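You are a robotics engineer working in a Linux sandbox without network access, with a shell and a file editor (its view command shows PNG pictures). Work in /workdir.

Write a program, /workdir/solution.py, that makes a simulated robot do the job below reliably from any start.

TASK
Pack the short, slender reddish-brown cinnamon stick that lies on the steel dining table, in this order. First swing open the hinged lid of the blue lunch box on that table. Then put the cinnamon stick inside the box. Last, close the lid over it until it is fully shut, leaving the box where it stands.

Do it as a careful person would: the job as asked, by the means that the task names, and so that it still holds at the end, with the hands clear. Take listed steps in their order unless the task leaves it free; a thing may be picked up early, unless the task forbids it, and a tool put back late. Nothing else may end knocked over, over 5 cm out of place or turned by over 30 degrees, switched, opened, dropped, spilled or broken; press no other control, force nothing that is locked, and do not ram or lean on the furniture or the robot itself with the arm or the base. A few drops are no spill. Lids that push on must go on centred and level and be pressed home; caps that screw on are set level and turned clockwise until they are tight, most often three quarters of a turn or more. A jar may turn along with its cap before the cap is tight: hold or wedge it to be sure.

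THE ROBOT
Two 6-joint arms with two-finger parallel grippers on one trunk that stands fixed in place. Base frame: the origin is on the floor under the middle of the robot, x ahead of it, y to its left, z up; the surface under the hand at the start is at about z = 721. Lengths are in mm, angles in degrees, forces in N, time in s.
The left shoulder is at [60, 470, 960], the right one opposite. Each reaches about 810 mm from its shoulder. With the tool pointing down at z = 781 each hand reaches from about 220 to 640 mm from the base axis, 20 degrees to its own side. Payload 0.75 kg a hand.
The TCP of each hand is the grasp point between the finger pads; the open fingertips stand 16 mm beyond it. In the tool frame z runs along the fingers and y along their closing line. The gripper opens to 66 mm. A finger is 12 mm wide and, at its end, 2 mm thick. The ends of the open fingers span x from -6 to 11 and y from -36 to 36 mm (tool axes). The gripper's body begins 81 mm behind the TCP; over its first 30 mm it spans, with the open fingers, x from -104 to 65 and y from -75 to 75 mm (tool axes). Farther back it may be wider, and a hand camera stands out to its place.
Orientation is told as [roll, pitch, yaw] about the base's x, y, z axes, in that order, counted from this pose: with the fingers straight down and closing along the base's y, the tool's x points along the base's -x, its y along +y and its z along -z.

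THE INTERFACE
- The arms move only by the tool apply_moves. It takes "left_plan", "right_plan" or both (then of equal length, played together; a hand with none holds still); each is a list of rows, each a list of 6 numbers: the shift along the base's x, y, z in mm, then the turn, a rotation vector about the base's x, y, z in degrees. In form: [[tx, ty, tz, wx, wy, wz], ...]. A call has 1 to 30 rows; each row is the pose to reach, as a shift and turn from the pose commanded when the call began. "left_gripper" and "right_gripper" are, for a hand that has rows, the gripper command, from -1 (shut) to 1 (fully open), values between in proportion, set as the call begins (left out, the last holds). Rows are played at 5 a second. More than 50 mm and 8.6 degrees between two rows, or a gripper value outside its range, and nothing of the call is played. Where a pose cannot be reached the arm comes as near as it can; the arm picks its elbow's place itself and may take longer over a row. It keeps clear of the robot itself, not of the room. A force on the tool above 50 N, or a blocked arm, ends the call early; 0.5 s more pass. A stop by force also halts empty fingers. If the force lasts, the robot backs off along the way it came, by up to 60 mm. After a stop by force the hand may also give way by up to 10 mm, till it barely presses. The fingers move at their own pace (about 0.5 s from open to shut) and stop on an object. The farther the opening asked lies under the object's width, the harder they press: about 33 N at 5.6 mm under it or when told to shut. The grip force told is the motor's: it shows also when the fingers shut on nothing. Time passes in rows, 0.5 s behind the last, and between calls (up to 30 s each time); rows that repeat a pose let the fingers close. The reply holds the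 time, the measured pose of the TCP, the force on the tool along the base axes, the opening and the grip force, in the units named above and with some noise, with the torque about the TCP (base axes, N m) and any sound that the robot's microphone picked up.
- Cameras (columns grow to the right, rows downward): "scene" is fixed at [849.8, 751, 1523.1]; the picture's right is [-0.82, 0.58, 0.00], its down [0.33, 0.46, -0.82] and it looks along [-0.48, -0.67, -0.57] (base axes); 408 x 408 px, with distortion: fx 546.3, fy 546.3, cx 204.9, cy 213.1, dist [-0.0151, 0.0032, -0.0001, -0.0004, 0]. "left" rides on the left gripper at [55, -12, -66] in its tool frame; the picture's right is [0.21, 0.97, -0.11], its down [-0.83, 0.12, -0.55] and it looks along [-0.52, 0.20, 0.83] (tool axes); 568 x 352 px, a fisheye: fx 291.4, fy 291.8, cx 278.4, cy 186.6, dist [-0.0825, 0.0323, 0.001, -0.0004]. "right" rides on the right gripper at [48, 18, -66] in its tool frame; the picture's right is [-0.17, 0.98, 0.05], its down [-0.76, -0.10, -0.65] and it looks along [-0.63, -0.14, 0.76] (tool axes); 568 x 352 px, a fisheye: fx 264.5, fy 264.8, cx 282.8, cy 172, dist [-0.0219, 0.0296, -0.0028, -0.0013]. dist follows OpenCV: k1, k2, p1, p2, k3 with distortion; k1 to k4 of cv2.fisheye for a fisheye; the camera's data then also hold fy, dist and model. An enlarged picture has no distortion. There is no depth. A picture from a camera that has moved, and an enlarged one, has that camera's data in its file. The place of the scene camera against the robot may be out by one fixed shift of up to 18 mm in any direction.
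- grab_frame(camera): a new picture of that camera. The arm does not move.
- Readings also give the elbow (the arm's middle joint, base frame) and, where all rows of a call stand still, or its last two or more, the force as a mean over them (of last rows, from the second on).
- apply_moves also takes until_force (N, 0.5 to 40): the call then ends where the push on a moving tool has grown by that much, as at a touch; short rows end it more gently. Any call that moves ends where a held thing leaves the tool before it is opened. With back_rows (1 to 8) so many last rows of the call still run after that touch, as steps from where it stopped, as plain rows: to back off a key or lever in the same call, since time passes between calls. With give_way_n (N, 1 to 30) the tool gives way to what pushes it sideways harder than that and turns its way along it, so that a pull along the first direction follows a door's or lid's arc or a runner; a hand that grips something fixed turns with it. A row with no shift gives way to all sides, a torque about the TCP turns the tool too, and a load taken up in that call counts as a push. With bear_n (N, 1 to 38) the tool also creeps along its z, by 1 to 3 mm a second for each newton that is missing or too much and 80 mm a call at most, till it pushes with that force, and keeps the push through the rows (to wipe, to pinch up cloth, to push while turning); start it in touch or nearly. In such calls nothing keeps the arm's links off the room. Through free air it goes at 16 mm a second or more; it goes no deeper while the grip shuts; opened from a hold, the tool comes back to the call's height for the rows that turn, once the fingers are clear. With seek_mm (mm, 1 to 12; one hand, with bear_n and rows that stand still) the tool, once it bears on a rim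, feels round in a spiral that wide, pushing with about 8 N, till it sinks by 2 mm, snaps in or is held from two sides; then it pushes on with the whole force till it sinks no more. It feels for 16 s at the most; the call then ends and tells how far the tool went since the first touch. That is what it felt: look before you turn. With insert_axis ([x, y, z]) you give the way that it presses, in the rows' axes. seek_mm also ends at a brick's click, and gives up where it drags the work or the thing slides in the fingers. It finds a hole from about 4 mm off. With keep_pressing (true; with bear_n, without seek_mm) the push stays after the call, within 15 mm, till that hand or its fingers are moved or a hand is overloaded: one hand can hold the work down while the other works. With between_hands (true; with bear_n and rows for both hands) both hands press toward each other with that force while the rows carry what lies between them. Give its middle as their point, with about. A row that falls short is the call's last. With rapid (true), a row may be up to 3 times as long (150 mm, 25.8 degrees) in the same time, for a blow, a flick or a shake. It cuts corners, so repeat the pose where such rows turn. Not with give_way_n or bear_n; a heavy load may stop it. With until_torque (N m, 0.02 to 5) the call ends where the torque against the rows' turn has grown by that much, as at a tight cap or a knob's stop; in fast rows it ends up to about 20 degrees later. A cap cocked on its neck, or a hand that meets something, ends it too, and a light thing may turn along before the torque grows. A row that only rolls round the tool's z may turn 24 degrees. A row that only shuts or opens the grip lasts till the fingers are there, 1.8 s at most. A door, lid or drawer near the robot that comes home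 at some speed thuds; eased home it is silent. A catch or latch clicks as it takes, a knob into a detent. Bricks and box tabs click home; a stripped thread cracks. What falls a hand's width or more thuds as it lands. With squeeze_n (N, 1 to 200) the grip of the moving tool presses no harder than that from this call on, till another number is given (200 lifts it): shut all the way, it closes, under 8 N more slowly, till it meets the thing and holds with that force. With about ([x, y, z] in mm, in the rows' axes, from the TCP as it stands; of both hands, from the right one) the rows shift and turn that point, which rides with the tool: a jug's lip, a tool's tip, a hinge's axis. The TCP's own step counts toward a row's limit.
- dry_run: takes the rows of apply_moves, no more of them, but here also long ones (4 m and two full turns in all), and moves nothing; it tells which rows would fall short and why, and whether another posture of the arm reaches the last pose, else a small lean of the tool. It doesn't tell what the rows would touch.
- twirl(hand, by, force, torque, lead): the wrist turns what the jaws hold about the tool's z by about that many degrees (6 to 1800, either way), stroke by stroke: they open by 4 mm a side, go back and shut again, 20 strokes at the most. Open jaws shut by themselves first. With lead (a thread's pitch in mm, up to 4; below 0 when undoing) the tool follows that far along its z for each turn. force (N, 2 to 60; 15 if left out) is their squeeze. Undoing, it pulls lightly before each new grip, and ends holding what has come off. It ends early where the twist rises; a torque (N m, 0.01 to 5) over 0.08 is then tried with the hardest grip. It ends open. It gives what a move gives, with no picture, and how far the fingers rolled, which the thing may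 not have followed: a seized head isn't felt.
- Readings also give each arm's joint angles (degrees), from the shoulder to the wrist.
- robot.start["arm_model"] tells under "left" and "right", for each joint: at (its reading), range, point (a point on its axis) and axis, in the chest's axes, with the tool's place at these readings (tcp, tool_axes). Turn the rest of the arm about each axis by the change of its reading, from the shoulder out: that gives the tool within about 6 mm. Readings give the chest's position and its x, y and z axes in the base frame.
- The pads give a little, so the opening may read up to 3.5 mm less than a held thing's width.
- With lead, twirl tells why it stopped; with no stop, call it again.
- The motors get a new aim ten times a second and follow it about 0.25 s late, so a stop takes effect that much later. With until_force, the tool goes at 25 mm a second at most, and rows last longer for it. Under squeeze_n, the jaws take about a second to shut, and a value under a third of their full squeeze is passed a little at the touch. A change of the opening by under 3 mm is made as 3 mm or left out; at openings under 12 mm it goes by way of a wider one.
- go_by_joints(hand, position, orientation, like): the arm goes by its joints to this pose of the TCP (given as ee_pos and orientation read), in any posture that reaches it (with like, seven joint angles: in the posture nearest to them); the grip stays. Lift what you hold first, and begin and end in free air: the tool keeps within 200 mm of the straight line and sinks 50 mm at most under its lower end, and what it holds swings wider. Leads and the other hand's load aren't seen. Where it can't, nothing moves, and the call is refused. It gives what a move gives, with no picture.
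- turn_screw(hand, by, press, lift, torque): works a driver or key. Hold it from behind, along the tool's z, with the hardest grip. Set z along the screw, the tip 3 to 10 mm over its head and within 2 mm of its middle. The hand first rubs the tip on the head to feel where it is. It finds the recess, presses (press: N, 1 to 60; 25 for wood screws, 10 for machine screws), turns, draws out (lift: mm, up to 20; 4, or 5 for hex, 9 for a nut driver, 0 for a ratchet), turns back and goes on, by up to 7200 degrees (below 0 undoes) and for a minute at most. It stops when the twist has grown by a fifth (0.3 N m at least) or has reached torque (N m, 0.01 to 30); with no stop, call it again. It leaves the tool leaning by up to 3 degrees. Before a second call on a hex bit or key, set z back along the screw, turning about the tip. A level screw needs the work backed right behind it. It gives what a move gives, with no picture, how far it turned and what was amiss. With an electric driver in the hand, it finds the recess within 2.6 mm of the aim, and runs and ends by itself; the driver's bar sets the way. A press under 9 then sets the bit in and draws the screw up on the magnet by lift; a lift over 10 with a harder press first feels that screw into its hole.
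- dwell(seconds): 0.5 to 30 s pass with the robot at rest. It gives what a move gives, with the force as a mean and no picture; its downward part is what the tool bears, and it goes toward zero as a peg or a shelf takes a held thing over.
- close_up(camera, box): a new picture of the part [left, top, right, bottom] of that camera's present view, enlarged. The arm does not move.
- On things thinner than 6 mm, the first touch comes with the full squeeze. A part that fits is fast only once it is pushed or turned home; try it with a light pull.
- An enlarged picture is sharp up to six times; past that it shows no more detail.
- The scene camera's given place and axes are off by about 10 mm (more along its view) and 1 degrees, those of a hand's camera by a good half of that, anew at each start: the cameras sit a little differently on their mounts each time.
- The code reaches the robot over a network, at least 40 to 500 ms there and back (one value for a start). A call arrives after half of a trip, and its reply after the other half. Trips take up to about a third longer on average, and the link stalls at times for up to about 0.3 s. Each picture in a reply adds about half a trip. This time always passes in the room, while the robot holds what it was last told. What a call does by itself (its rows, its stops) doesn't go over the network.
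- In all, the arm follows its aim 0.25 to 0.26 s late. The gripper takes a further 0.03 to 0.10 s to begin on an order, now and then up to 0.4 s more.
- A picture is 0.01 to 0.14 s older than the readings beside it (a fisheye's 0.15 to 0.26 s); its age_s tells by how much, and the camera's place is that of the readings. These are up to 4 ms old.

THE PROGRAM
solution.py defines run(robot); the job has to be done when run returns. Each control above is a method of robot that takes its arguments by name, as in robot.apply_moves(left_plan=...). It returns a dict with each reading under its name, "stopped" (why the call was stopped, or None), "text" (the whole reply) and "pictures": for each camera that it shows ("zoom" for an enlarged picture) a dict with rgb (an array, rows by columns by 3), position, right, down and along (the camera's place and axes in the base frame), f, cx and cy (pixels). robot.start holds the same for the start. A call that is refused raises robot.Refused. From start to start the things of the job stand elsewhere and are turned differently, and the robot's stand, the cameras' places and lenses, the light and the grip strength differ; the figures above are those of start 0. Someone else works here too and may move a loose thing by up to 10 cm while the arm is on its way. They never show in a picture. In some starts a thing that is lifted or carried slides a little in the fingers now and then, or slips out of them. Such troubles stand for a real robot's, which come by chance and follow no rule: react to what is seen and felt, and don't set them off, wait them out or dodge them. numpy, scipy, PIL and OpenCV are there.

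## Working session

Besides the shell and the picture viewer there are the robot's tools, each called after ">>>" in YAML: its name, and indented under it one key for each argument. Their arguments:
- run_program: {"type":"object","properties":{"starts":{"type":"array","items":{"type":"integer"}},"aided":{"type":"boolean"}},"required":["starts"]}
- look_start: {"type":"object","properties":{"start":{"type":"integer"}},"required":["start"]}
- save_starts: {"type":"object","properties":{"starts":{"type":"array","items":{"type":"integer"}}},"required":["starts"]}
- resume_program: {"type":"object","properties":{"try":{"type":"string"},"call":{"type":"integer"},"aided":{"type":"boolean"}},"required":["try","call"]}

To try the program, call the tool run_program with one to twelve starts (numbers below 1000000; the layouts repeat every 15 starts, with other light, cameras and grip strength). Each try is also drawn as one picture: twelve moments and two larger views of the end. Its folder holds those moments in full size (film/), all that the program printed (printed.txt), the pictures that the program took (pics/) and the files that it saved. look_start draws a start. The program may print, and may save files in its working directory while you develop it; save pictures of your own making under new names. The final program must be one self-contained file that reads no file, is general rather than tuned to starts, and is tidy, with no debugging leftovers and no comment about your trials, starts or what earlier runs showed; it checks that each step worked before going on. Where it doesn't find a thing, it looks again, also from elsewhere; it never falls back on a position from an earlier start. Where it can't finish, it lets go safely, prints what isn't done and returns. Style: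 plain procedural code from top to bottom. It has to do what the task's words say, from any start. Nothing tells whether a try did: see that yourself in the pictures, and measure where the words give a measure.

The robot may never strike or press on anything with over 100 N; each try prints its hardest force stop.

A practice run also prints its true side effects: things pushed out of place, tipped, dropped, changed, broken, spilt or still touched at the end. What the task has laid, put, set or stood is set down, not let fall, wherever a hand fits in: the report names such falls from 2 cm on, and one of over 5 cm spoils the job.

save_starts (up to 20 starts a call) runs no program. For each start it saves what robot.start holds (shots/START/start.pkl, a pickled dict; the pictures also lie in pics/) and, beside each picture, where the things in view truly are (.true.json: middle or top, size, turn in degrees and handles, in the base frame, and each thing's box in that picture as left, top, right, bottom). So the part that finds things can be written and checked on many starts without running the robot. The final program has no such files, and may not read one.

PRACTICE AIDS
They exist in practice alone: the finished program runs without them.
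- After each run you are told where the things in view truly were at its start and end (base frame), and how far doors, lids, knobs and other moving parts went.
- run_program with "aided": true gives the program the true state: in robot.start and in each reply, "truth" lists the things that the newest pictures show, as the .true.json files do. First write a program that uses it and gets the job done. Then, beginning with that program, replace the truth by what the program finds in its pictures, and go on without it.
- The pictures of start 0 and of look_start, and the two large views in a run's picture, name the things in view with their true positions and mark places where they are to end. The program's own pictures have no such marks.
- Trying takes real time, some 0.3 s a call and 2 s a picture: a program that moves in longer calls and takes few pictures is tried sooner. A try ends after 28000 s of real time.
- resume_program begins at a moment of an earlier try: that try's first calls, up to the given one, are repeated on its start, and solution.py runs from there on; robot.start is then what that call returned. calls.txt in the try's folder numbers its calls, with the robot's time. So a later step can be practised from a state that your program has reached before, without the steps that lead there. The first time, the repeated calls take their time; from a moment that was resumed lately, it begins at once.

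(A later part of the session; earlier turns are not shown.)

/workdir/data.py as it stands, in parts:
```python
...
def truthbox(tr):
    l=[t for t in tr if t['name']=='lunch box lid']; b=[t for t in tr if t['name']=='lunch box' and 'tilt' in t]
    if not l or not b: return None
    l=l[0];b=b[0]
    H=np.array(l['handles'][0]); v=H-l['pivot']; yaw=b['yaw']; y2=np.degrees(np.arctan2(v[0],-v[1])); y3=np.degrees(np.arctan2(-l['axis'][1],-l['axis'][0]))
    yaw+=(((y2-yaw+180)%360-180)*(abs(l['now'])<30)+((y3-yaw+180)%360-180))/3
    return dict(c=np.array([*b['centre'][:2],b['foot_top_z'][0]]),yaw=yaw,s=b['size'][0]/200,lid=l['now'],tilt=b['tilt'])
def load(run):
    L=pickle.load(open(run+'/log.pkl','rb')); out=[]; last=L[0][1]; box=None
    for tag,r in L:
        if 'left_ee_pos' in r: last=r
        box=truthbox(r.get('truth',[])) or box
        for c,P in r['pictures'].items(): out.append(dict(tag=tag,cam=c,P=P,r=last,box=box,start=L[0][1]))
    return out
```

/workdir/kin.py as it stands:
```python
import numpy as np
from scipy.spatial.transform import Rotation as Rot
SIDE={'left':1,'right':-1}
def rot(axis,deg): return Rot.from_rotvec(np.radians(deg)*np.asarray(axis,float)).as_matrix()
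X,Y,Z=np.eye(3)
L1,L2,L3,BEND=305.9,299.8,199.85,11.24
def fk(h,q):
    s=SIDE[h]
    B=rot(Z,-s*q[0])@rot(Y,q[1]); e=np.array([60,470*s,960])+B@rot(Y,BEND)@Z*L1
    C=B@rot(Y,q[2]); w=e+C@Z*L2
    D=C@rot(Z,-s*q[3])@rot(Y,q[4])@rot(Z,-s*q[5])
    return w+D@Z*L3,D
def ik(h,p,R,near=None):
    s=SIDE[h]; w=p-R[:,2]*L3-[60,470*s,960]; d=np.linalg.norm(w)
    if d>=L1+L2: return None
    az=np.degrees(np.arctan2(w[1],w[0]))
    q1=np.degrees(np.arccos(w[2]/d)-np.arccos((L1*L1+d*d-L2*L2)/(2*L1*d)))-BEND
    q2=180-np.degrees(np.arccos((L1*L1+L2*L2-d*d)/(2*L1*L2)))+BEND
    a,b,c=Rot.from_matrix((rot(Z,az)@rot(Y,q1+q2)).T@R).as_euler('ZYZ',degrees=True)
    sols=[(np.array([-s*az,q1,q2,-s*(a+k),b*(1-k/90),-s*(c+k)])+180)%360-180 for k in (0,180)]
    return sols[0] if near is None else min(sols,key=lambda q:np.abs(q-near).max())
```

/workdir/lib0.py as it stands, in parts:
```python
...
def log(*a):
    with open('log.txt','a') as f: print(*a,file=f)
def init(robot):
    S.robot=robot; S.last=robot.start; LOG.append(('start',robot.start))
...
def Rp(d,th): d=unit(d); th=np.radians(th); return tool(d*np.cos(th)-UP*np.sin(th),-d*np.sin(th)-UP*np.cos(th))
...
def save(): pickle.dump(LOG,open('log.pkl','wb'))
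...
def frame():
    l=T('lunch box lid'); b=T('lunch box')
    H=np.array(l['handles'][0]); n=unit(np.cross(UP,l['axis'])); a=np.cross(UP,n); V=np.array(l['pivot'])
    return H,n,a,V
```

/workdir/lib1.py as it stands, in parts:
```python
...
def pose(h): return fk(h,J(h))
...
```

View /workdir/pics/a.png

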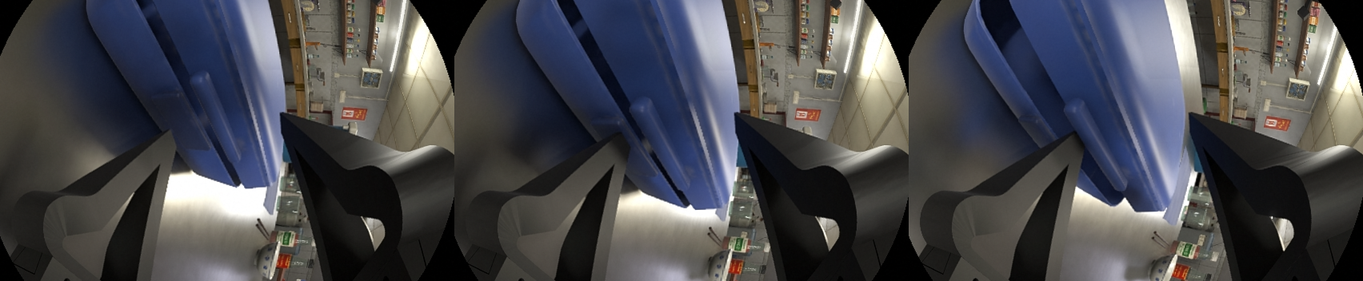

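```bash
cd /workdir && cat data.py mont.py && python3 - <<'E'
import pickle,json,glob,numpy as np
for k in range(20):
    s=pickle.load(open(f'shots/{k}/start.pkl','rb')); P=s['pictures']['scene']
    th=sum([json.load(open(f))['things'] for f in glob.glob(f'shots/{k}/pics/*.true.json')],[])
    b=[t for t in th if t['name']=='lunch box' and 'tilt' in t][0]; y=np.radians(b['yaw']); R=np.array([[np.cos(y),np.sin(y)],[-np.sin(y),np.cos(y)]])
    o={t['name']:(R@(np.array(t['centre'][:2])-b['centre'][:2])).round().astype(int).tolist() for t in th if 'lunch' not in t['name'] and 'drawer' not in t['name']}
    print(k,np.int32(P['position']),np.int32(s['left_ee_pos']),b['foot_top_z'][0],o)
E
python3 mont.py 5 0.75 pics/a.png $(for k in $(seq 0 19); do ls shots/$k/pics/*scene.png; done)
```

```text
import pickle,glob,numpy as np
from kin import *
from vis import *
R0=np.diag([-1.,1,-1])
def tpose(r,h): return np.array(r[h+'_ee_pos']),Rot.from_euler('xyz',r[h+'_orientation'],degrees=True).as_matrix()@R0
def mount(r,h,P):
    p,R=tpose(r,h); return R.T@(P['position']-p),R.T@cam_axes(P)
def truthbox(tr):
    l=[t for t in tr if t['name']=='lunch box lid']; b=[t for t in tr if t['name']=='lunch box' and 'tilt' in t]
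    if not l or not b: return None
    l=l[0];b=b[0]
    H=np.array(l['handles'][0]); v=H-l['pivot']; yaw=b['yaw']; y2=np.degrees(np.arctan2(v[0],-v[1])); y3=np.degrees(np.arctan2(-l['axis'][1],-l['axis'][0]))
    yaw+=(((y2-yaw+180)%360-180)*(abs(l['now'])<30)+((y3-yaw+180)%360-180))/3
    return dict(c=np.array([*b['centre'][:2],b['foot_top_z'][0]]),yaw=yaw,s=b['size'][0]/200,lid=l['now'],tilt=b['tilt'])
def load(run):
    L=pickle.load(open(run+'/log.pkl','rb')); out=[]; last=L[0][1]; box=None
    for tag,r in L:
        if 'left_ee_pos' in r: last=r
        box=truthbox(r.get('truth',[])) or box
        for c,P in r['pictures'].items(): out.append(dict(tag=tag,cam=c,P=P,r=last,box=box,start=L[0][1]))
    return out
import sys,numpy as np
from PIL import Image
def mont(ims,n,out,scale=1):
    ims=[np.array(Image.open(i).convert('RGB')) if isinstance(i,str) else i for i in ims]
    H=max(i.shape[0] for i in ims);W=max(i.shape[1] for i in ims)
    M=np.zeros((H*((len(ims)+n-1)//n),W*n,3),np.uint8)
    for k,i in enumerate(ims): M[k//n*H:k//n*H+i.shape[0],k%n*W:k%n*W+i.shape[1]]=i
    I=Image.fromarray(M)
    if scale!=1: I=I.resize((int(I.width*scale),int(I.height*scale)),Image.LANCZOS)
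    I.save(out)
if __name__=='__main__':
    mont(sys.argv[4:],int(sys.argv[1]),sys.argv[3],float(sys.argv[2]))
0 [ 849  751 1523] [ 331  126 1001] 721.0 {'cinnamon quill': [-167, -41], 'chopstick': [-119, 271], 'used rice bowl': [-196, 348]}
1 [ 887  145 1432] [ 281   72 1055] 723.0 {'cinnamon quill': [242, -116], 'chopstick': [88, -244], 'used rice bowl': [79, -333]}
2 [ 879  119 1538] [ 331  255 1094] 721.0 {'cinnamon quill': [-180, -93], 'chopstick': [-210, 70], 'used rice bowl': [-244, 191]}
3 [ 791 -502 1463] [ 348   61 1001] 726.0 {'cinnamon quill': [-111, -258], 'chopstick': [-188, 107], 'used rice bowl': [-242, 202]}
4 [ 791  504 1367] [ 272  102 1064] 717.0 {'cinnamon quill': [-155, -220], 'chopstick': [-306, -170]}
5 [ 827 -368 1861] [ 318  154 1044] 710.0 {'cinnamon quill': [21, -229], 'chopstick': [-183, -17], 'used rice bowl': [-300, 35]}
6 [ 746 -181 1315] [ 352  275 1082] 723.0 {'cinnamon quill': [164, -111], 'used rice bowl': [-272, -44], 'chopstick': [-146, -32]}
7 [1274  453 1498] [ 319  378 1115] 721.0 {'cinnamon quill': [-62, -194], 'used rice bowl': [-289, -42], 'chopstick': [-172, -25]}
8 [1129 -169 1718] [ 272   99 1090] 723.0 {'cinnamon quill': [54, -197], 'chopstick': [-266, -254], 'used rice bowl': [-313, -328]}
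9 [ 348 -593 1486] [348  61 996] 717.0 {'cinnamon quill': [200, -103], 'chopstick': [38, -327], 'used rice bowl': [52, -425]}
10 [1097 -684 1627] [ 343   89 1026] 726.0 {'cinnamon quill': [-236, 41], 'chopstick': [-317, 247], 'used rice bowl': [-392, 304]}
11 [ 933   -3 1408] [ 329  130 1052] 719.0 {'cinnamon quill': [-168, 164], 'chopstick': [-25, 264], 'used rice bowl': [-66, 370]}Traceback (most recent call last):
  File "<stdin>", line 5, in <module>
IndexError: list index out of range
```

View /workdir/pics/a.png

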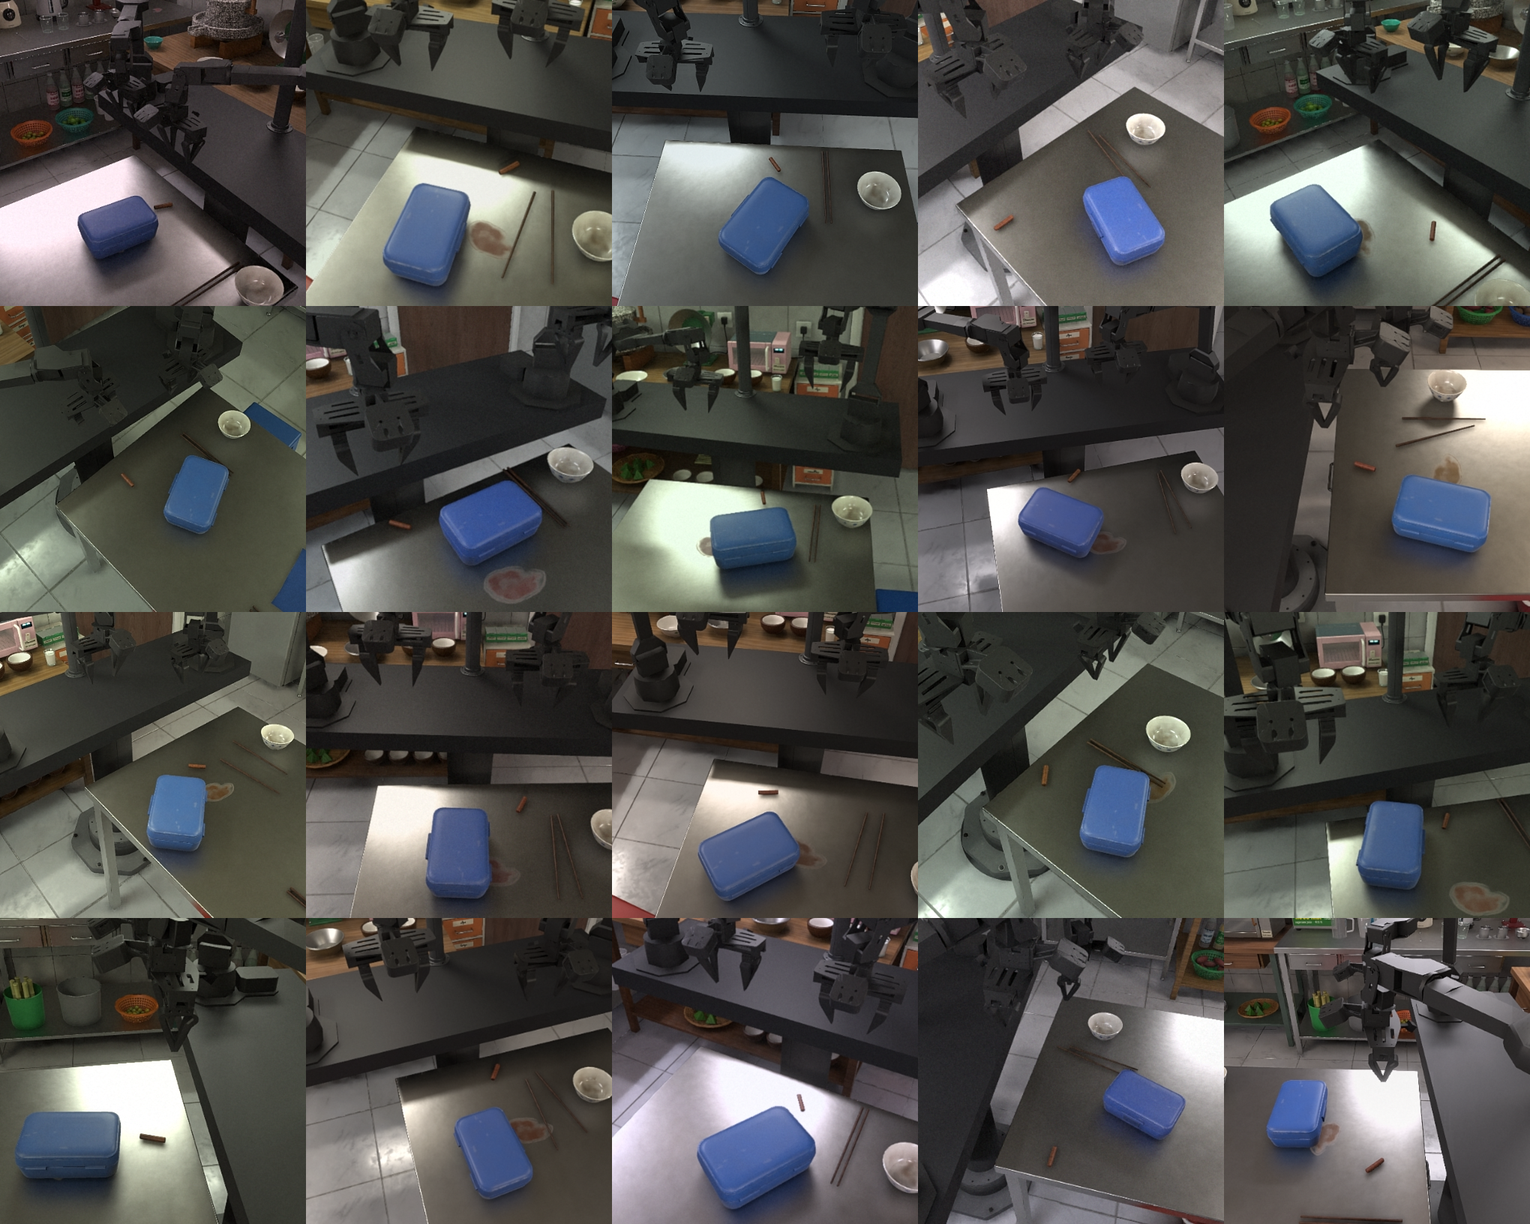

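```bash
cd /workdir && cat > e23.py <<'E'
def run(robot):
    init(robot)
    try:
        h='left'; p0,Ra=pose(h)
        def dry(ps):
            rows=[[*map(float,p-p0),*map(float,Rot.from_matrix(R@Ra.T).as_rotvec(degrees=True))] for p,R in ps]
            return robot.dry_run(left_plan=rows)['text']
        for th in (28,34,40,50,60):
            R=Rp(X,th)
            log(th,dry([(np.array([460,140,900]),R)]+[(np.array([x,140,765])-R[:,2]*16,R) for x in range(460,230,-10)])[:420])
        for az in (0,90,-90,175):
            R=Rp(rot(Z,az)@X,90)
            log('down',az,dry([(np.array([360,140,900]),R)]+[(np.array([x,140,722])-R[:,2]*16,R) for x in range(360,180,-10)])[:420])
    finally: save()
E
cat kin.py lib0.py lib1.py lib2.py e23.py > solution.py; python3 mont.py 2 1.9 pics/a.png shots/{15,19,9,18}/pics/*scene.png
```

```text
(no output)
```

>>> run_program:
  starts: [6]
  aided: true

```text
start 6: the program ran to its end; ended at 2 s after 9 calls; force stops 0; side effects: none; picture: runs/034_start6/film.png
truly, at the start (base frame, mm): lunch box lid middle [347.0, 107.0, 785.0], turned to -0.0 degrees (shut 0.0, open 105.0); cinnamon quill middle [247.0, -63.0, 728.0], turned -45.0 degrees; lunch box middle [349.0, 107.0, 743.0], turned -87.0 degrees; used rice bowl middle [291.0, 376.0, 749.0], turned -93.0 degrees; chopstick middle [308.0, 265.0, 726.0], turned 3.0 degrees; chopstick middle [309.0, 251.0, 726.0], turned 3.0 degrees; table drawer middle [360.0, 132.0, 626.0], slid to 0.0 (shut 0.0, open 255.0)
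truly, at the end (base frame, mm): lunch box lid middle [347.0, 107.0, 785.0], turned to -0.0 degrees (shut 0.0, open 105.0); cinnamon quill middle [247.0, -63.0, 728.0], turned -45.0 degrees; lunch box middle [349.0, 107.0, 743.0], turned -87.0 degrees; used rice bowl middle [291.0, 376.0, 749.0], turned -93.0 degrees; chopstick middle [308.0, 265.0, 726.0], turned 3.0 degrees; chopstick middle [309.0, 251.0, 726.0], turned 3.0 degrees; table drawer middle [360.0, 132.0, 626.0], slid to 0.0 (shut 0.0, open 255.0)
truly, parts that move: lunch box lid turns from 0 (shut) to 105 (open) degrees: -0 at the start, -0 to -0 on the way, -0 at the end; table drawer slides from 0 (shut) to 255 (open) mm: 0 at the start, 0 to 0 on the way, 0 at the end
```

```bash
cd /workdir && d=$(ls -d runs/* | tail -1); cat $d/log.txt
```

```text
28 left hand would fall short: row 12, 13, 14, 15, 16, 17, 18, 19, 20, 21, 22, 23, 24 (row 12: the arm would meet the robot's body; short by 8.0 mm and 0.0 degrees; no clear posture reaches the last pose from here)
34 left hand would fall short: row 14, 15, 16, 17, 18, 19, 20, 21, 22, 23, 24 (row 14: the arm would meet the robot's body; short by 6.0 mm and 0.0 degrees; no clear posture reaches the last pose from here)
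40 left hand would fall short: row 19, 20, 21, 22, 23, 24 (row 19: the arm would meet the robot's body; short by 6.0 mm and 0.0 degrees; no clear posture reaches the last pose from here)
50 left hand would fall short: row 20, 21, 22, 23, 24 (row 20: the arm would meet the robot's body; short by 12.0 mm and 0.0 degrees; no clear posture reaches the last pose from here; it does with the tool turned by [0.0, 30.0, 0.0] degrees about the base axes)
60 left hand would fall short: row 20, 21, 22, 23, 24 (row 20: the arm would meet the robot's body; short by 5.0 mm and 0.0 degrees; no clear posture reaches the last pose from here; it does with the tool turned by [0.0, 15.0, 0.0] degrees about the base axes)
down 0 left hand would fall short: row 14, 15, 16, 17, 18, 19 (row 14: the arm would meet the robot's body; short by 5.0 mm and 0.0 degrees; no clear posture reaches the last pose from here)
down 90 left hand would fall short: row 13, 14, 15, 16, 17, 18, 19 (row 13: the arm would meet the robot's body; short by 5.0 mm and 0.0 degrees; no clear posture reaches the last pose from here)
down -90 left hand would fall short: row 13, 14, 15, 16, 17, 18, 19 (row 13: the arm would meet the robot's body; short by 4.0 mm and 0.0 degrees; no clear posture reaches the last pose from here)
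down 175 left hand would fall short: row 1, 2, 3, 4, 5, 6, 7, 8, 9, 10, 11, 12, 13, 14, 15, 16, 17, 18, 19 (row 1: joint 6 at its end (1 is at the shoulder); short by 58.0 mm and 45.0 degrees; no clear posture reaches the last pose from here; it does with the tool turned by [-19.0, 23.0, 1.0] degrees about the base axes)
```

View /workdir/pics/a.png

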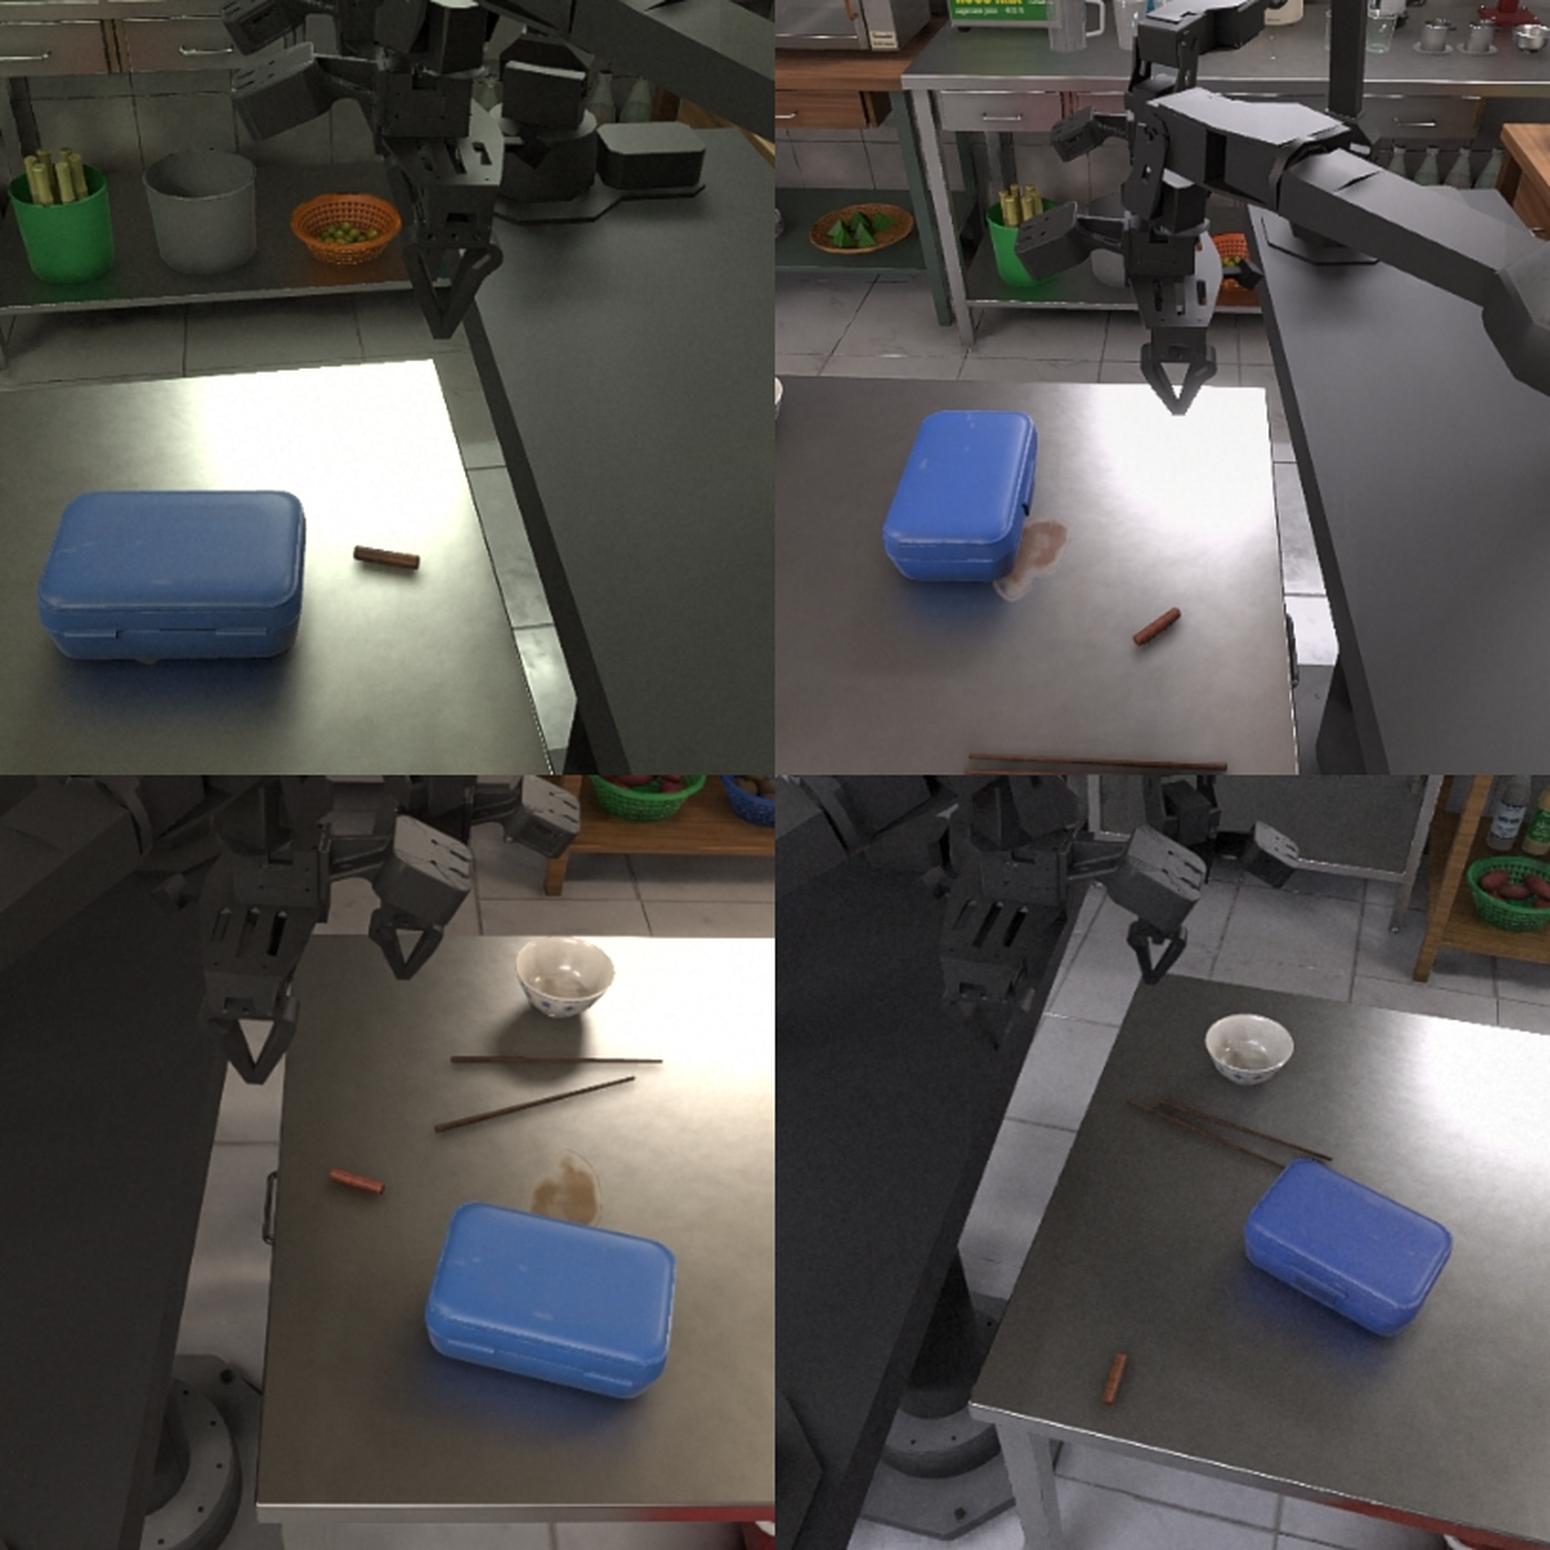

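```bash
mkdir -p /workdir/src && cd /workdir/src && cat > a_head.py <<'E'
"""Open the lunch box, lay the cinnamon stick in it and press the lid shut.

The box is light and its catch is stiff. So one hand backs the box up from behind while the
other sets one fingertip on the body's rim, the other under the lid's lip, and twists. It props
the lid up, and the first hand swings it with its open fingers as a fork.
Lengths are in mm, angles in degrees, forces in N.
"""
from itertools import product
from types import SimpleNamespace

import cv2
import numpy as np
from scipy.optimize import least_squares
from scipy.spatial import ConvexHull
from scipy.spatial.distance import cdist
from scipy.spatial.transform import Rotation

X, Y, Z = np.eye(3)
SIDE = {"left": 1, "right": -1}
OTHER = {"left": "right", "right": "left"}
S = SimpleNamespace()  # the robot, its last readings, the arms' aims and what is known of the room


# ---------------------------------------------------------------- geometry

def unit(v):
    return v / (np.linalg.norm(v, axis=-1, keepdims=True) + 1e-12)


def rot(axis, degrees=1.0):
    return cv2.Rodrigues(np.radians(degrees) * np.asarray(axis, float))[0]


def turn_between(first, second):
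    return Rotation.from_matrix(second @ first.T).as_rotvec(degrees=True)


def heading(v):
    return np.degrees(np.arctan2(v[1], v[0]))


def pointing(azimuth, dip, roll=0.0):
    """Tool axes for fingers that point along an azimuth and dip below level."""
    return rot(Z, azimuth) @ rot(Y, 90 + dip) @ rot(Z, roll)


def corners(xs, ys, zs):
    return np.array(list(product(xs, ys, zs)), float)


def ring(half_length, half_width, radius, z):
    t = np.linspace(0, np.pi / 2, 7)
    arc = np.c_[half_length + radius * (np.cos(t) - 1), half_width + radius * (np.sin(t) - 1), 0 * t + z]
    return np.concatenate([arc * [a, b, 1] for a in (1, -1) for b in (1, -1)])


def bar(xs, y, z, radius):
    return np.array([[x, y + radius * np.cos(t), z + radius * np.sin(t)]
                     for x in xs for t in np.arange(10) * np.pi / 5])


def finger(side, opening):
    """Corners of one finger in the tool frame; the first four are its tip."""
    shape = np.array([[-1.25, -1.5, 16], [8.05, -1.5, 16], [-1.25, .95, 16], [8.05, .95, 16],
                      [-11.8, 1.25, -14], [18, 1.25, -14], [-8, 13.9, -14], [13.95, 13.9, -14],
                      [-26, 5, -55], [30, 5, -50], [-20, 28, -45], [23, 28, -42],
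                      [-26, 5, -80], [26, 5, -80], [26, 28, -80], [-26, 28, -80]])
    return (shape + Y * opening / 2) * [1, side, 1]


# The lunch box's proportions as convex parts, for a length of 200. Its front faces -y.
BODY = np.r_[ring(90.2, 58, 18.7, 0), ring(94.5, 60.3, 23, 3.2), ring(100, 65.8, 25.1, 40.1),
             ring(100, 65.8, 25.1, 41.8)]
LID = np.r_[ring(100, 65.8, 25.1, 41.8), ring(100, 65.8, 25.1, 43.9), ring(97.2, 63, 22.3, 64.3),
            ring(94.1, 59.9, 19.2, 67.4), ring(74.5, 40.3, 8, 68.5)]
LIP = np.r_[bar((-31.7, 31.7), -67.4, 47.4, 4.1), bar((-31.7, 31.7), -64, 47.4, 4.1)]
KNUCKLE = bar((37.3, 74.2), 66.7, 40.3, 3.8)
HINGE = np.array([0, 67.5, 42.6])
BODY_FACES, LID_FACES = (np.unique(ConvexHull(p).equations.round(3), axis=0) for p in (BODY, LID))
LID_OPEN = 105.0

# One estimate holds the box (x, y, table height, yaw, scale, lid angle), the scene camera's
# error, and each arm's joint errors: a lasting part, and one that changes with the posture.
BOX, SCENE = np.arange(6), np.arange(6, 12)
LASTING = {"left": np.arange(12, 18), "right": np.arange(18, 24)}
PASSING = {"left": np.arange(24, 30), "right": np.arange(30, 36)}
BOX_SPREAD = [40, 40, 8, 10, .08, .5]
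SCENE_SPREAD = [9, 9, 9, .7, .7, .7]
LASTING_SPREAD = [1.2, 1.2, 1.5, 3, 2, 3]
PASSING_SPREAD = [.15, .2, .25, .5, .5, .5]


def swung(points, lid):
    return (points - HINGE) @ rot(X, -lid).T + HINGE


def from_box(points, box):
    return box[4] * np.asarray(points, float) @ rot(Z, box[3]).T + box[:3]


def box_parts(box):
    parts = BODY, swung(LID, box[5]), swung(LIP, box[5]), KNUCKLE, KNUCKLE * [-1, 1, 1]
    return [from_box(part, box) for part in parts]


def box_gap(points, box):
    """How far points of the base frame lie outside the box and its lid."""
    local = (points - box[:3]) @ rot(Z, box[3]) / box[4]
    body = (local @ BODY_FACES[:, :3].T + BODY_FACES[:, 3]).max(1)
    lid = (swung(local, -box[5]) @ LID_FACES[:, :3].T + LID_FACES[:, 3]).max(1)
    return np.minimum(body, lid) * box[4]


# ---------------------------------------------------------------- arms

UPPER_ARM, FOREARM, HAND, BEND = 305.9, 299.8, 199.85, 11.24


def shoulder(hand):
    return np.array([60, 470 * SIDE[hand], 960.0])


def links(hand, q):
    """Elbow, wrist and tool axes for six joint angles."""
    side = SIDE[hand]
    waist = rot(Z, -side * q[0])
    elbow = shoulder(hand) + waist @ rot(Y, q[1] + BEND) @ Z * UPPER_ARM
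    fore = waist @ rot(Y, q[1] + q[2])
    axes = fore @ rot(Z, -side * q[3]) @ rot(Y, q[4]) @ rot(Z, -side * q[5])
    return elbow, elbow + fore @ Z * FOREARM, axes


def forward(hand, q):
    _, wrist, axes = links(hand, q)
    return wrist + axes @ Z * HAND, axes


def inverse(hand, position, axes):
    """Joint angles for a pose, or None where it is too far away."""
    side = SIDE[hand]
    wrist = position - axes @ Z * HAND - shoulder(hand)
    far = np.linalg.norm(wrist)
    if not 100 < far < UPPER_ARM + FOREARM:
        return None
    lift = np.arccos((UPPER_ARM ** 2 + far ** 2 - FOREARM ** 2) / (2 * UPPER_ARM * far))
    fold = np.arccos((UPPER_ARM ** 2 + FOREARM ** 2 - far ** 2) / (2 * UPPER_ARM * FOREARM))
    q1 = np.degrees(np.arccos(wrist[2] / far) - lift) - BEND
    q2 = 180 - np.degrees(fold) + BEND
    m = (rot(Z, heading(wrist)) @ rot(Y, q1 + q2)).T @ axes
    return np.array([-side * heading(wrist), q1, q2, -side * heading(m[:, 2]),
                     np.degrees(np.arccos(np.clip(m[2, 2], -1, 1))), -side * heading([-m[2, 0], m[2, 1]])])


def read_pose(hand):
    turn = Rotation.from_euler("xyz", S.last[hand + "_orientation"], degrees=True).as_matrix()
    return np.array(S.last[hand + "_ee_pos"], float), turn @ np.diag([-1.0, 1, -1])


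def read_joints(hand):
    told = np.delete(S.last[hand + "_joint angles"], 2)
    finer = inverse(hand, *read_pose(hand))
    return finer if finer is not None and np.abs(finer - told).max() < 2 else told


def joint_error(hand):
    return S.known[LASTING[hand]] + S.known[PASSING[hand]]


def joints(hand):
    return read_joints(hand) + joint_error(hand)


def pose(hand):
    return forward(hand, joints(hand))


E
cat > c_see.py <<'E'
# ---------------------------------------------------------------- cameras

def camera_axes(picture):
    u, _, vt = np.linalg.svd(np.array([picture["right"], picture["down"], picture["along"]], float).T)
    return u @ vt


def distortion(picture, t):
    k = picture.get("dist", np.zeros(4))
    high = k[2] * t ** 6 + k[3] * t ** 8 if picture.get("model") == "fisheye" else 0
    return 1 + k[0] * t ** 2 + k[1] * t ** 4 + high


def to_pixels(picture, points):
    """Pixels of points given in the camera's axes."""
    r = np.hypot(points[:, 0], points[:, 1]) + 1e-9
    t = np.minimum(np.arctan2(r, points[:, 2]), 1.5)
    if picture.get("model") != "fisheye":
        t = np.tan(t)
    flat = points[:, :2] * (t * distortion(picture, t) / r)[:, None]
    return flat * [picture["f"], picture.get("fy", picture["f"])] + [picture["cx"], picture["cy"]]


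def to_rays(picture, pixels):
    flat = (pixels - [picture["cx"], picture["cy"]]) / [picture["f"], picture.get("fy", picture["f"])]
    t = r = np.hypot(*flat.T) + 1e-9
    for _ in range(8):
        t = r / distortion(picture, t)
    if picture.get("model") != "fisheye":
        t = np.arctan(t)
    return np.c_[flat * (np.sin(t) / r)[:, None], np.cos(t)]


def sample(image, pixels):
    pixels = pixels.astype(np.float32)
    return cv2.remap(image, pixels[..., 0], pixels[..., 1], cv2.INTER_LINEAR, borderMode=cv2.BORDER_REPLICATE)


def make_view(camera, picture):
    """A picture together with its camera's place: in the base frame, or in its hand's frame."""
    view = dict(picture, camera=camera, at=np.array(picture["position"], float), axes=camera_axes(picture),
                smooth=cv2.GaussianBlur(picture["rgb"].astype(np.float32), (0, 0), .8))
    if camera in SIDE:
        position, axes = read_pose(camera)
        view.update(at=axes.T @ (view["at"] - position), axes=axes.T @ view["axes"],
                    joints=read_joints(camera), opening=S.last[camera + "_opening"])
    return view


def take_view(camera):
    return make_view(camera, S.robot.grab_frame(camera=camera)["pictures"][camera])


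def zoom_view(view, middle, radius):
    """An enlarged picture of what lies round a point."""
    at, axes = camera_pose(view)
    pixel = to_pixels(view, (middle[None] - at) @ axes)[0]
    size = np.array(view["rgb"].shape[1::-1])
    half = int(np.clip(radius * view["f"] / np.linalg.norm(middle - at), 34, size.min() // 2))
    pixel = np.clip(pixel, half, size - half).astype(int)
    reply = S.robot.close_up(camera=view["camera"], box=np.r_[pixel - half, pixel + half].tolist())
    return make_view(view["camera"], reply["pictures"]["zoom"])


def mount(view):
    seat = S.seat[view["camera"]]
    return view["at"] + seat[:3], rot(seat[3:]) @ view["axes"]


def camera_pose(view, error=None):
    camera = view["camera"]
    if error is None:
        error = joint_error(camera) if camera in SIDE else S.known[SCENE]
    if camera not in SIDE:
        return view["at"] + error[:3], rot(error[3:]) @ view["axes"]
    position, axes = forward(camera, view["joints"] + error)
    at, turn = mount(view)
    return position + axes @ at, axes @ turn


def seat_camera(views):
    """How a hand's camera truly sits (shift, turn), from the edges of its own dark fingers."""
    view = views[0]
    spots = []
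    for side in (1, -1):
        shape = finger(side, view["opening"])
        for a, b, parts in ((4, 0, np.linspace(0, .95, 15)), (0, 1, np.linspace(.2, .8, 8)),
                            (3, 7, np.linspace(.05, 1, 15))):
            spots += [(shape[a] + (shape[b] - shape[a]) * f, shape[b] - shape[a], shape[:8].mean(0)) for f in parts]
    points, along, inside = np.array(spots).transpose(1, 0, 2)

    def pixels(p, seat):
        return to_pixels(view, (p - view["at"] - seat[:3]) @ rot(seat[3:]) @ view["axes"])

    def outward(seat):
        here = pixels(points, seat)
        normal = unit((pixels(points + along * .01, seat) - here)[:, ::-1] * [1, -1])
        return normal * np.sign(((here - pixels(inside, seat)) * normal).sum(1))[:, None]

    def rise(image, where, step):
        return np.maximum(sample(image, where + step) - sample(image, where - step), 0).max(-1)

    step, grid, best = outward(np.zeros(6))[::2] * 2.5, np.arange(-14, 14.1, .8), -1
    for depth in np.arange(-21, 21.1, 1.5):
        shifts = corners(grid, grid, [depth])
        moved = ((points[::2] - view["at"]) @ view["axes"])[None] - shifts[:, None]
        where = to_pixels(view, moved.reshape(-1, 3)).reshape(len(shifts), -1, 2)
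        score = np.mean([np.sqrt(rise(v["smooth"], where, step) / (sample(v["smooth"], where - step).max(-1) + 25))
                         for v in views], 0).clip(0, 1).mean(1)
        if score.max() > best:
            best, seat = score.max(), np.r_[view["axes"] @ shifts[score.argmax()], 0, 0, 0]
    for reach in (6, 3):
        normal, steps = outward(seat), np.arange(-reach, reach + .1, .25)
        where = pixels(points, seat)[:, None] + normal[:, None] * steps[:, None]
        score = sum(np.sqrt(rise(v["smooth"], where, normal[:, None] * 1.2)) for v in views)
        edge = where[np.arange(len(where)), score.argmax(1)]
        seat = least_squares(lambda s: np.r_[((pixels(points, s) - edge) * normal).sum(1), s[:3] / 8, s[3:] * 3],
                             seat, loss="cauchy").x
    return seat


# ---------------------------------------------------------------- seeing the box

def silhouette(solid):
    """Outline corners of a convex solid in camera axes, and the inward normals of their cone."""
    rays = unit(solid)
    middle = unit(rays.mean(0))
    for _ in range(20):
        if (rays @ middle).min() > .1:
            break
        middle = unit(middle + .15 * rays[(rays @ middle).argmin()])
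    across = np.cross(middle, [.3, 1, .1])
    flat = np.c_[rays @ across, rays @ np.cross(middle, across)] / np.maximum(rays @ middle, 1e-3)[:, None]
    order = cv2.convexHull(flat.astype(np.float32) * 1000, returnPoints=False)[:, 0]
    normals = unit(np.cross(rays[order], np.roll(rays[order], -1, 0)))
    return order, normals * np.sign(normals @ rays.mean(0))[:, None]


def covered(points, solid, margin=0.0):
    return (unit(points) @ silhouette(solid)[1].T).min(1) > -margin


def in_sight(view, points, margin):
    """Which points (camera axes) lie well within the picture and clear of the fingers."""
    size = np.array(view["rgb"].shape[1::-1])
    pixels = to_pixels(view, points)
    seen = ((pixels > 6) & (pixels < size - 7)).all(1) & (points[:, 2] > 0)
    if view.get("model") == "fisheye":
        seen &= np.linalg.norm(pixels - size / 2, axis=1) < .475 * size[0]
    if view["camera"] in SIDE:
        at, axes = mount(view)
        for side in (1, -1):
            seen &= ~covered(points, (finger(side, view["opening"]) - at) @ axes, margin / view["f"])
    return seen


def blue_mask(view):
    red, green, blue = view["smooth"].transpose(2, 0, 1)
    return (blue > 1.3 * red + 6) & (blue > 1.1 * green + 2)


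def blue_edge(view, pixels, normals, reach):
    """Along each normal: how far off the blue ends, and how plainly."""
    steps = np.arange(-reach, reach + .01, max(.25, reach / 40))
    line = pixels[:, None] + normals[:, None] * steps[:, None]
    deep, inner, outer, far = (sample(view["smooth"], line + normals[:, None] * k) for k in (-3.3, -1.3, 1.3, 3.3))
    blue_in, blue_out = deep[..., 2] - deep[..., 0], far[..., 2] - far[..., 0]
    contrast = np.linalg.norm(inner - outer, axis=-1)
    score = (np.sqrt(contrast) * np.clip((blue_in - blue_out) / (np.abs(blue_in) + 10), 0, .6)
             * np.clip(blue_in / (deep[..., 2] + 10) * 5, 0, 1))
    near = np.abs(steps - steps[score.argmax(1)][:, None]) <= 2
    return steps[(contrast * near).argmax(1)], score.max(1)


def outline(view, parts, index, apart, margin):
    """Spots on the free outline of one part: weights of the corners, pixels, outward normals."""
    solid = parts[index]
    first, planes = silhouette(solid)
    second, far, rays = np.roll(first, -1), np.linalg.norm(solid, axis=1), unit(solid)
    lengths = np.linalg.norm(rays[second] - rays[first], axis=1) * view["f"]
    starts = np.r_[0, np.cumsum(lengths)]
    spots = np.arange(.1, starts[-1], 4)
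    k = np.searchsorted(starts, spots) - 1
    f = (spots - starts[k]) / lengths[k]
    f = f * far[first[k]] / (f * far[first[k]] + (1 - f) * far[second[k]])
    pick = np.eye(len(solid), sum(map(len, parts)), sum(map(len, parts[:index])))
    weights = pick[first[k]] * (1 - f)[:, None] + pick[second[k]] * f[:, None]
    points = weights @ np.concatenate(parts)
    pixels = to_pixels(view, points)
    normals = unit((to_pixels(view, points + np.cross(planes[k], points) * 1e-3) - pixels)[:, ::-1] * [1, -1])
    normals *= np.sign((normals * (to_pixels(view, points - planes[k] * .1) - pixels)).sum(1))[:, None]
    free = in_sight(view, points, margin)
    for other in parts[:index] + parts[index + 1:]:
        free &= ~covered(points, other, apart / view["f"])
    return weights[free], pixels[free], normals[free]


def parts_in_view(view, box, error=None):
    at, axes = camera_pose(view, error)
    return [(part - at) @ axes for part in box_parts(box)]


def doubt(indices, spread):
    S.spread[indices, indices] += np.square(spread)


def fit_box(view, reach=40):
    """Update the estimate from the box's outline in one view. Tells whether it matched."""
    camera = view["camera"]
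    prior, spread = S.known.copy(), S.spread.copy()
    every = np.eye(len(prior))
    if camera in SIDE:
        passing = PASSING[camera]
        prior[passing], spread[passing], spread[:, passing] = 0, 0, 0
        spread[passing, passing] = np.square(PASSING_SPREAD)
        used = np.r_[every[BOX], every[LASTING[camera]] + every[passing]]
    else:
        used = np.r_[every[BOX], every[SCENE]]
    known, firmness = prior.copy(), np.linalg.inv(spread)
    for radius in [r for r in (40, 40, 25, 15, 10, 6, 4, 3, 3) if r <= reach]:
        state = used @ known
        parts = parts_in_view(view, state[:6], state[6:])
        found = [outline(view, parts, k, 1, 5 + radius / 2) for k in range(2 if radius > 6 else len(parts))]
        weights, pixels, normals = (np.concatenate(column) for column in zip(*found))
        if len(pixels) < 30:
            return False
        offset, score = blue_edge(view, pixels, normals, radius)
        edge = pixels + normals * offset[:, None]

        def misses(s):
            points = weights @ np.concatenate(parts_in_view(view, s[:6], s[6:]))
            return ((to_pixels(view, points) - edge) * normals).sum(1)

        slope = np.array([misses(state + e * 1e-3) + offset for e in np.eye(12)]).T * 1e3 @ used
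        for slack in (.5, .25, .2, .2):
            miss = misses(used @ known)
            trust = (score > .8) / (1 + (miss / (radius * slack)) ** 2) / max(1.5, radius / 2) ** 2
            total = firmness + slope.T * trust @ slope
            known -= np.linalg.solve(total, slope.T @ (trust * miss) + firmness @ (known - prior))
    S.match = np.mean((score > .8) & (np.abs(miss) < 1.5))
    if S.match < .5:
        return False
    S.known, S.spread = known, np.linalg.inv(total)
    return True


def overlap(view, mask, boxes):
    """For each guess at the box: how well its silhouette agrees with a mask (0 to 1)."""
    rows, columns = np.mgrid[2:mask.shape[0]:4, 2:mask.shape[1]:4].reshape(2, -1)
    rays = to_rays(view, np.c_[columns, rows])
    seen = in_sight(view, rays, 3)
    rays, blue, scores = rays[seen], mask[rows, columns][seen], []
    for box in boxes:
        body, lid = parts_in_view(view, box)[:2]
        inside = covered(rays, body) | covered(rays, lid)
        scores.append((inside & blue).sum() / max((inside | blue).sum(), 1))
    return np.array(scores)


def spot_box(view, yaws):
    """Search a whole view for the box, and start its place anew from there."""
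    count, labels, stats, middles = cv2.connectedComponentsWithStats(
        cv2.morphologyEx(blue_mask(view).astype(np.uint8), cv2.MORPH_OPEN, np.ones((3, 3))))
    at, axes = camera_pose(view)
    best, found = .55, None
    for k in [k for k in range(1, count) if stats[k, cv2.CC_STAT_AREA] > 600]:
        box = S.known[BOX]
        ray = axes @ to_rays(view, middles[k:k + 1])[0]
        box[:2] = (at + ray * (box[2] + 35 - at[2]) / min(ray[2], -.05))[:2]
        if not (150 < box[0] < 760 and abs(box[1]) < 500):
            continue
        for change in ("turn", 20, 8, "turn", 4):
            guesses = ([np.r_[box[:3], yaw, box[4:]] for yaw in yaws] if change == "turn" else
                       [box + np.r_[step * change, 0, 0, 0] for step in corners((-1, 0, 1), (-1, 0, 1), [0])])
            scores = overlap(view, labels == k, guesses)
            box = guesses[scores.argmax()]
        if scores.max() > best:
            best, found = scores.max(), box
    if found is None:
        return False
    before = S.known.copy(), S.spread.copy()
    S.known[BOX] = found
    doubt([0, 1, 3], [40, 40, 10])
    if fit_box(view, 15 if view["camera"] == "scene" else 25):
        return True
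    S.known, S.spread = before
    return False


def front_votes(view):
    """Above zero where lip and hinges stand out as supposed, below where they are the other way round."""
    votes = 0
    for sign, turn in ((1, 0), (-1, 180)):
        parts = parts_in_view(view, S.known[BOX] + [0, 0, 0, turn, 0, 0])
        for k in (2, 3, 4):
            _, pixels, normals = outline(view, parts, k, 2.5, 5)
            if len(pixels):
                offset, score = blue_edge(view, pixels, normals, 10)
                votes += sign * np.sum((score > .8) * np.where(np.abs(offset) < 1.5, 1, -1))
    return votes


E
cd .. && cat > t_see.py <<'E'
import glob,pickle,json,sys,time
exec(open('src/a_head.py').read()+open('src/c_see.py').read())
from data import truthbox
def reset(st):
    S.last=st; S.known=np.zeros(36); S.known[[2,4]]=721,1.05; S.spread=np.diag(np.square(BOX_SPREAD+SCENE_SPREAD+LASTING_SPREAD*2+PASSING_SPREAD*2)); S.seat={}
def err(b):
    k=S.known; return np.r_[k[:3]-b['c'],(k[3]-b['yaw']+90)%180-90,(k[4]-b['s'])*100,k[5]].round(1)
def flip(b): return 1 if abs((S.known[3]-b['yaw']+180)%360-180)<90 else -1
if __name__=='__main__':
  for k in range(20):
    st=pickle.load(open(f'shots/{k}/start.pkl','rb')); reset(st)
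    b=truthbox(sum([json.load(open(f))['things'] for f in glob.glob(f'shots/{k}/pics/*.true.json')],[]))
    v=make_view('scene',st['pictures']['scene']); t=time.time(); ok=spot_box(v,range(0,180,10)); t=time.time()-t
    if not b: print(k,ok,S.known[:6].round(1)); continue
    out=[k,ok,round(S.match,2),err(b),front_votes(v)*flip(b)]
    for h in SIDE:
        v=make_view(h,st['pictures'][h]); S.seat[h]=seat_camera([v]); S.match=0; ok=fit_box(v); out+=['|',round(S.match,2),ok and front_votes(v)*flip(b)]
    print(*out,err(b))
E
python3 t_see.py
```

```text
0 True 0.96 [ 1.9  7.9 -0.5 -0.2 -1.5 -0. ] 0 | 0.95 23 | 1.0 1 [ 1.   0.2  0.8 -0.3 -1.   0. ]
1 True 0.86 [-8.7  5.  -2.7  0.3  0.1 -0. ] 1 | 0 False | 0.84 18 [-7.8  6.2 -3.3  0.1 -0.  -0. ]
2 True 0.93 [-6.8  3.1  0.4 -0.1 -1.4  0.1] 0 | 0 False | 0 False [-6.8  3.1  0.4 -0.1 -1.4  0.1]
3 True 0.98 [ 3.8 -4.4 -6.2  0.1 -1.6 -0. ] 0 | 0 False | 0 False [ 3.8 -4.4 -6.2  0.1 -1.6 -0. ]
4 True 0.99 [-20.8   3.    4.5  -0.1   0.7  -0. ] 1 | 0 False | 1.0 0 [-8.7  7.   4.6  0.2 -0.4 -0.1]
5 True 0.75 [-10.7 -14.1  11.7   0.5  -1.5   0. ] 13 | 1.0 0 | 0.97 0 [-2.5 -6.   8.8  0.2 -1.6  0.1]
6 True 1.0 [ 1.  12.7 -2.9 -0.4  0.5 -0. ] 0 | 0.73 9 | 1.0 0 [ 4.1  6.9 -1.8 -0.3 -0.1 -0. ]
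7 True 0.99 [43.7 -6.4  0.   1.5 -4.2 -0. ] 0 | 0 False | 0 False [43.7 -6.4  0.   1.5 -4.2 -0. ]
8 True 0.99 [26.3 -2.2 -1.6  0.6 -0.4  0. ] 0 | 0 False | 0 False [26.3 -2.2 -1.6  0.6 -0.4  0. ]
9 True 0.94 [-11.9  -0.5   3.2   0.   -2.9  -0. ] 0 | 0 False | 0.95 18 [-11.1   2.    3.    0.2  -2.7   0. ]
10 True 0.75 [-9.2  7.3 -3.7  0.2  2.7  0. ] 12 | 0 False | 0.91 0 [ 4.3  4.5 -3.2  0.1  1.5  0.1]
11 True 0.97 [20.3 11.1  1.2 -1.2 -3.3  0. ] 25 | 0.97 2 | 0 False [ 3.6  3.8 -0.1 -0.7 -1.6  0. ]
12 True [540.  -95.5 721.1 126.7   1.1   0. ]
13 True 0.69 [-21.7  17.2   0.1   0.9  -0.   -0. ] 29 | 0 False | 0.87 0 [-20.   11.1   0.2   0.8  -0.5   0. ]
14 True 0.9 [11.  -7.3 -3.6 -1.  -2.9  0. ] 9 | 0 False | 0 False [11.  -7.3 -3.6 -1.  -2.9  0. ]
15 True 0.99 [ 6.4  6.4 -0.6 -0.9 -0.4 -0. ] 0 | 0.86 -20 | 0 False [ 0.3  0.6 -3.2 -0.6  0.  -0. ]
16 True 0.93 [11.4 21.7 -2.5  1.2  1.6  0.1] 0 | 0.89 0 | 0 False [14.2 18.2 -3.5  1.1  1.2  0. ]
17 True 0.97 [-15.  -13.    0.7   0.   -1.2  -0. ] 0 | 0 False | 0 False [-15.  -13.    0.7   0.   -1.2  -0. ]
18 True 0.98 [-5.2 12.8 -5.8 -0.6 -0.4  0. ] 0 | 0.82 9 | 0 False [-2.   4.5 -4.2 -0.6 -1.1  0.1]
19 True 0.88 [-0.8 14.   3.8 -0.3 -2.7  0. ] 0 | 0 False | 0 False [-0.8 14.   3.8 -0.3 -2.7  0. ]
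```

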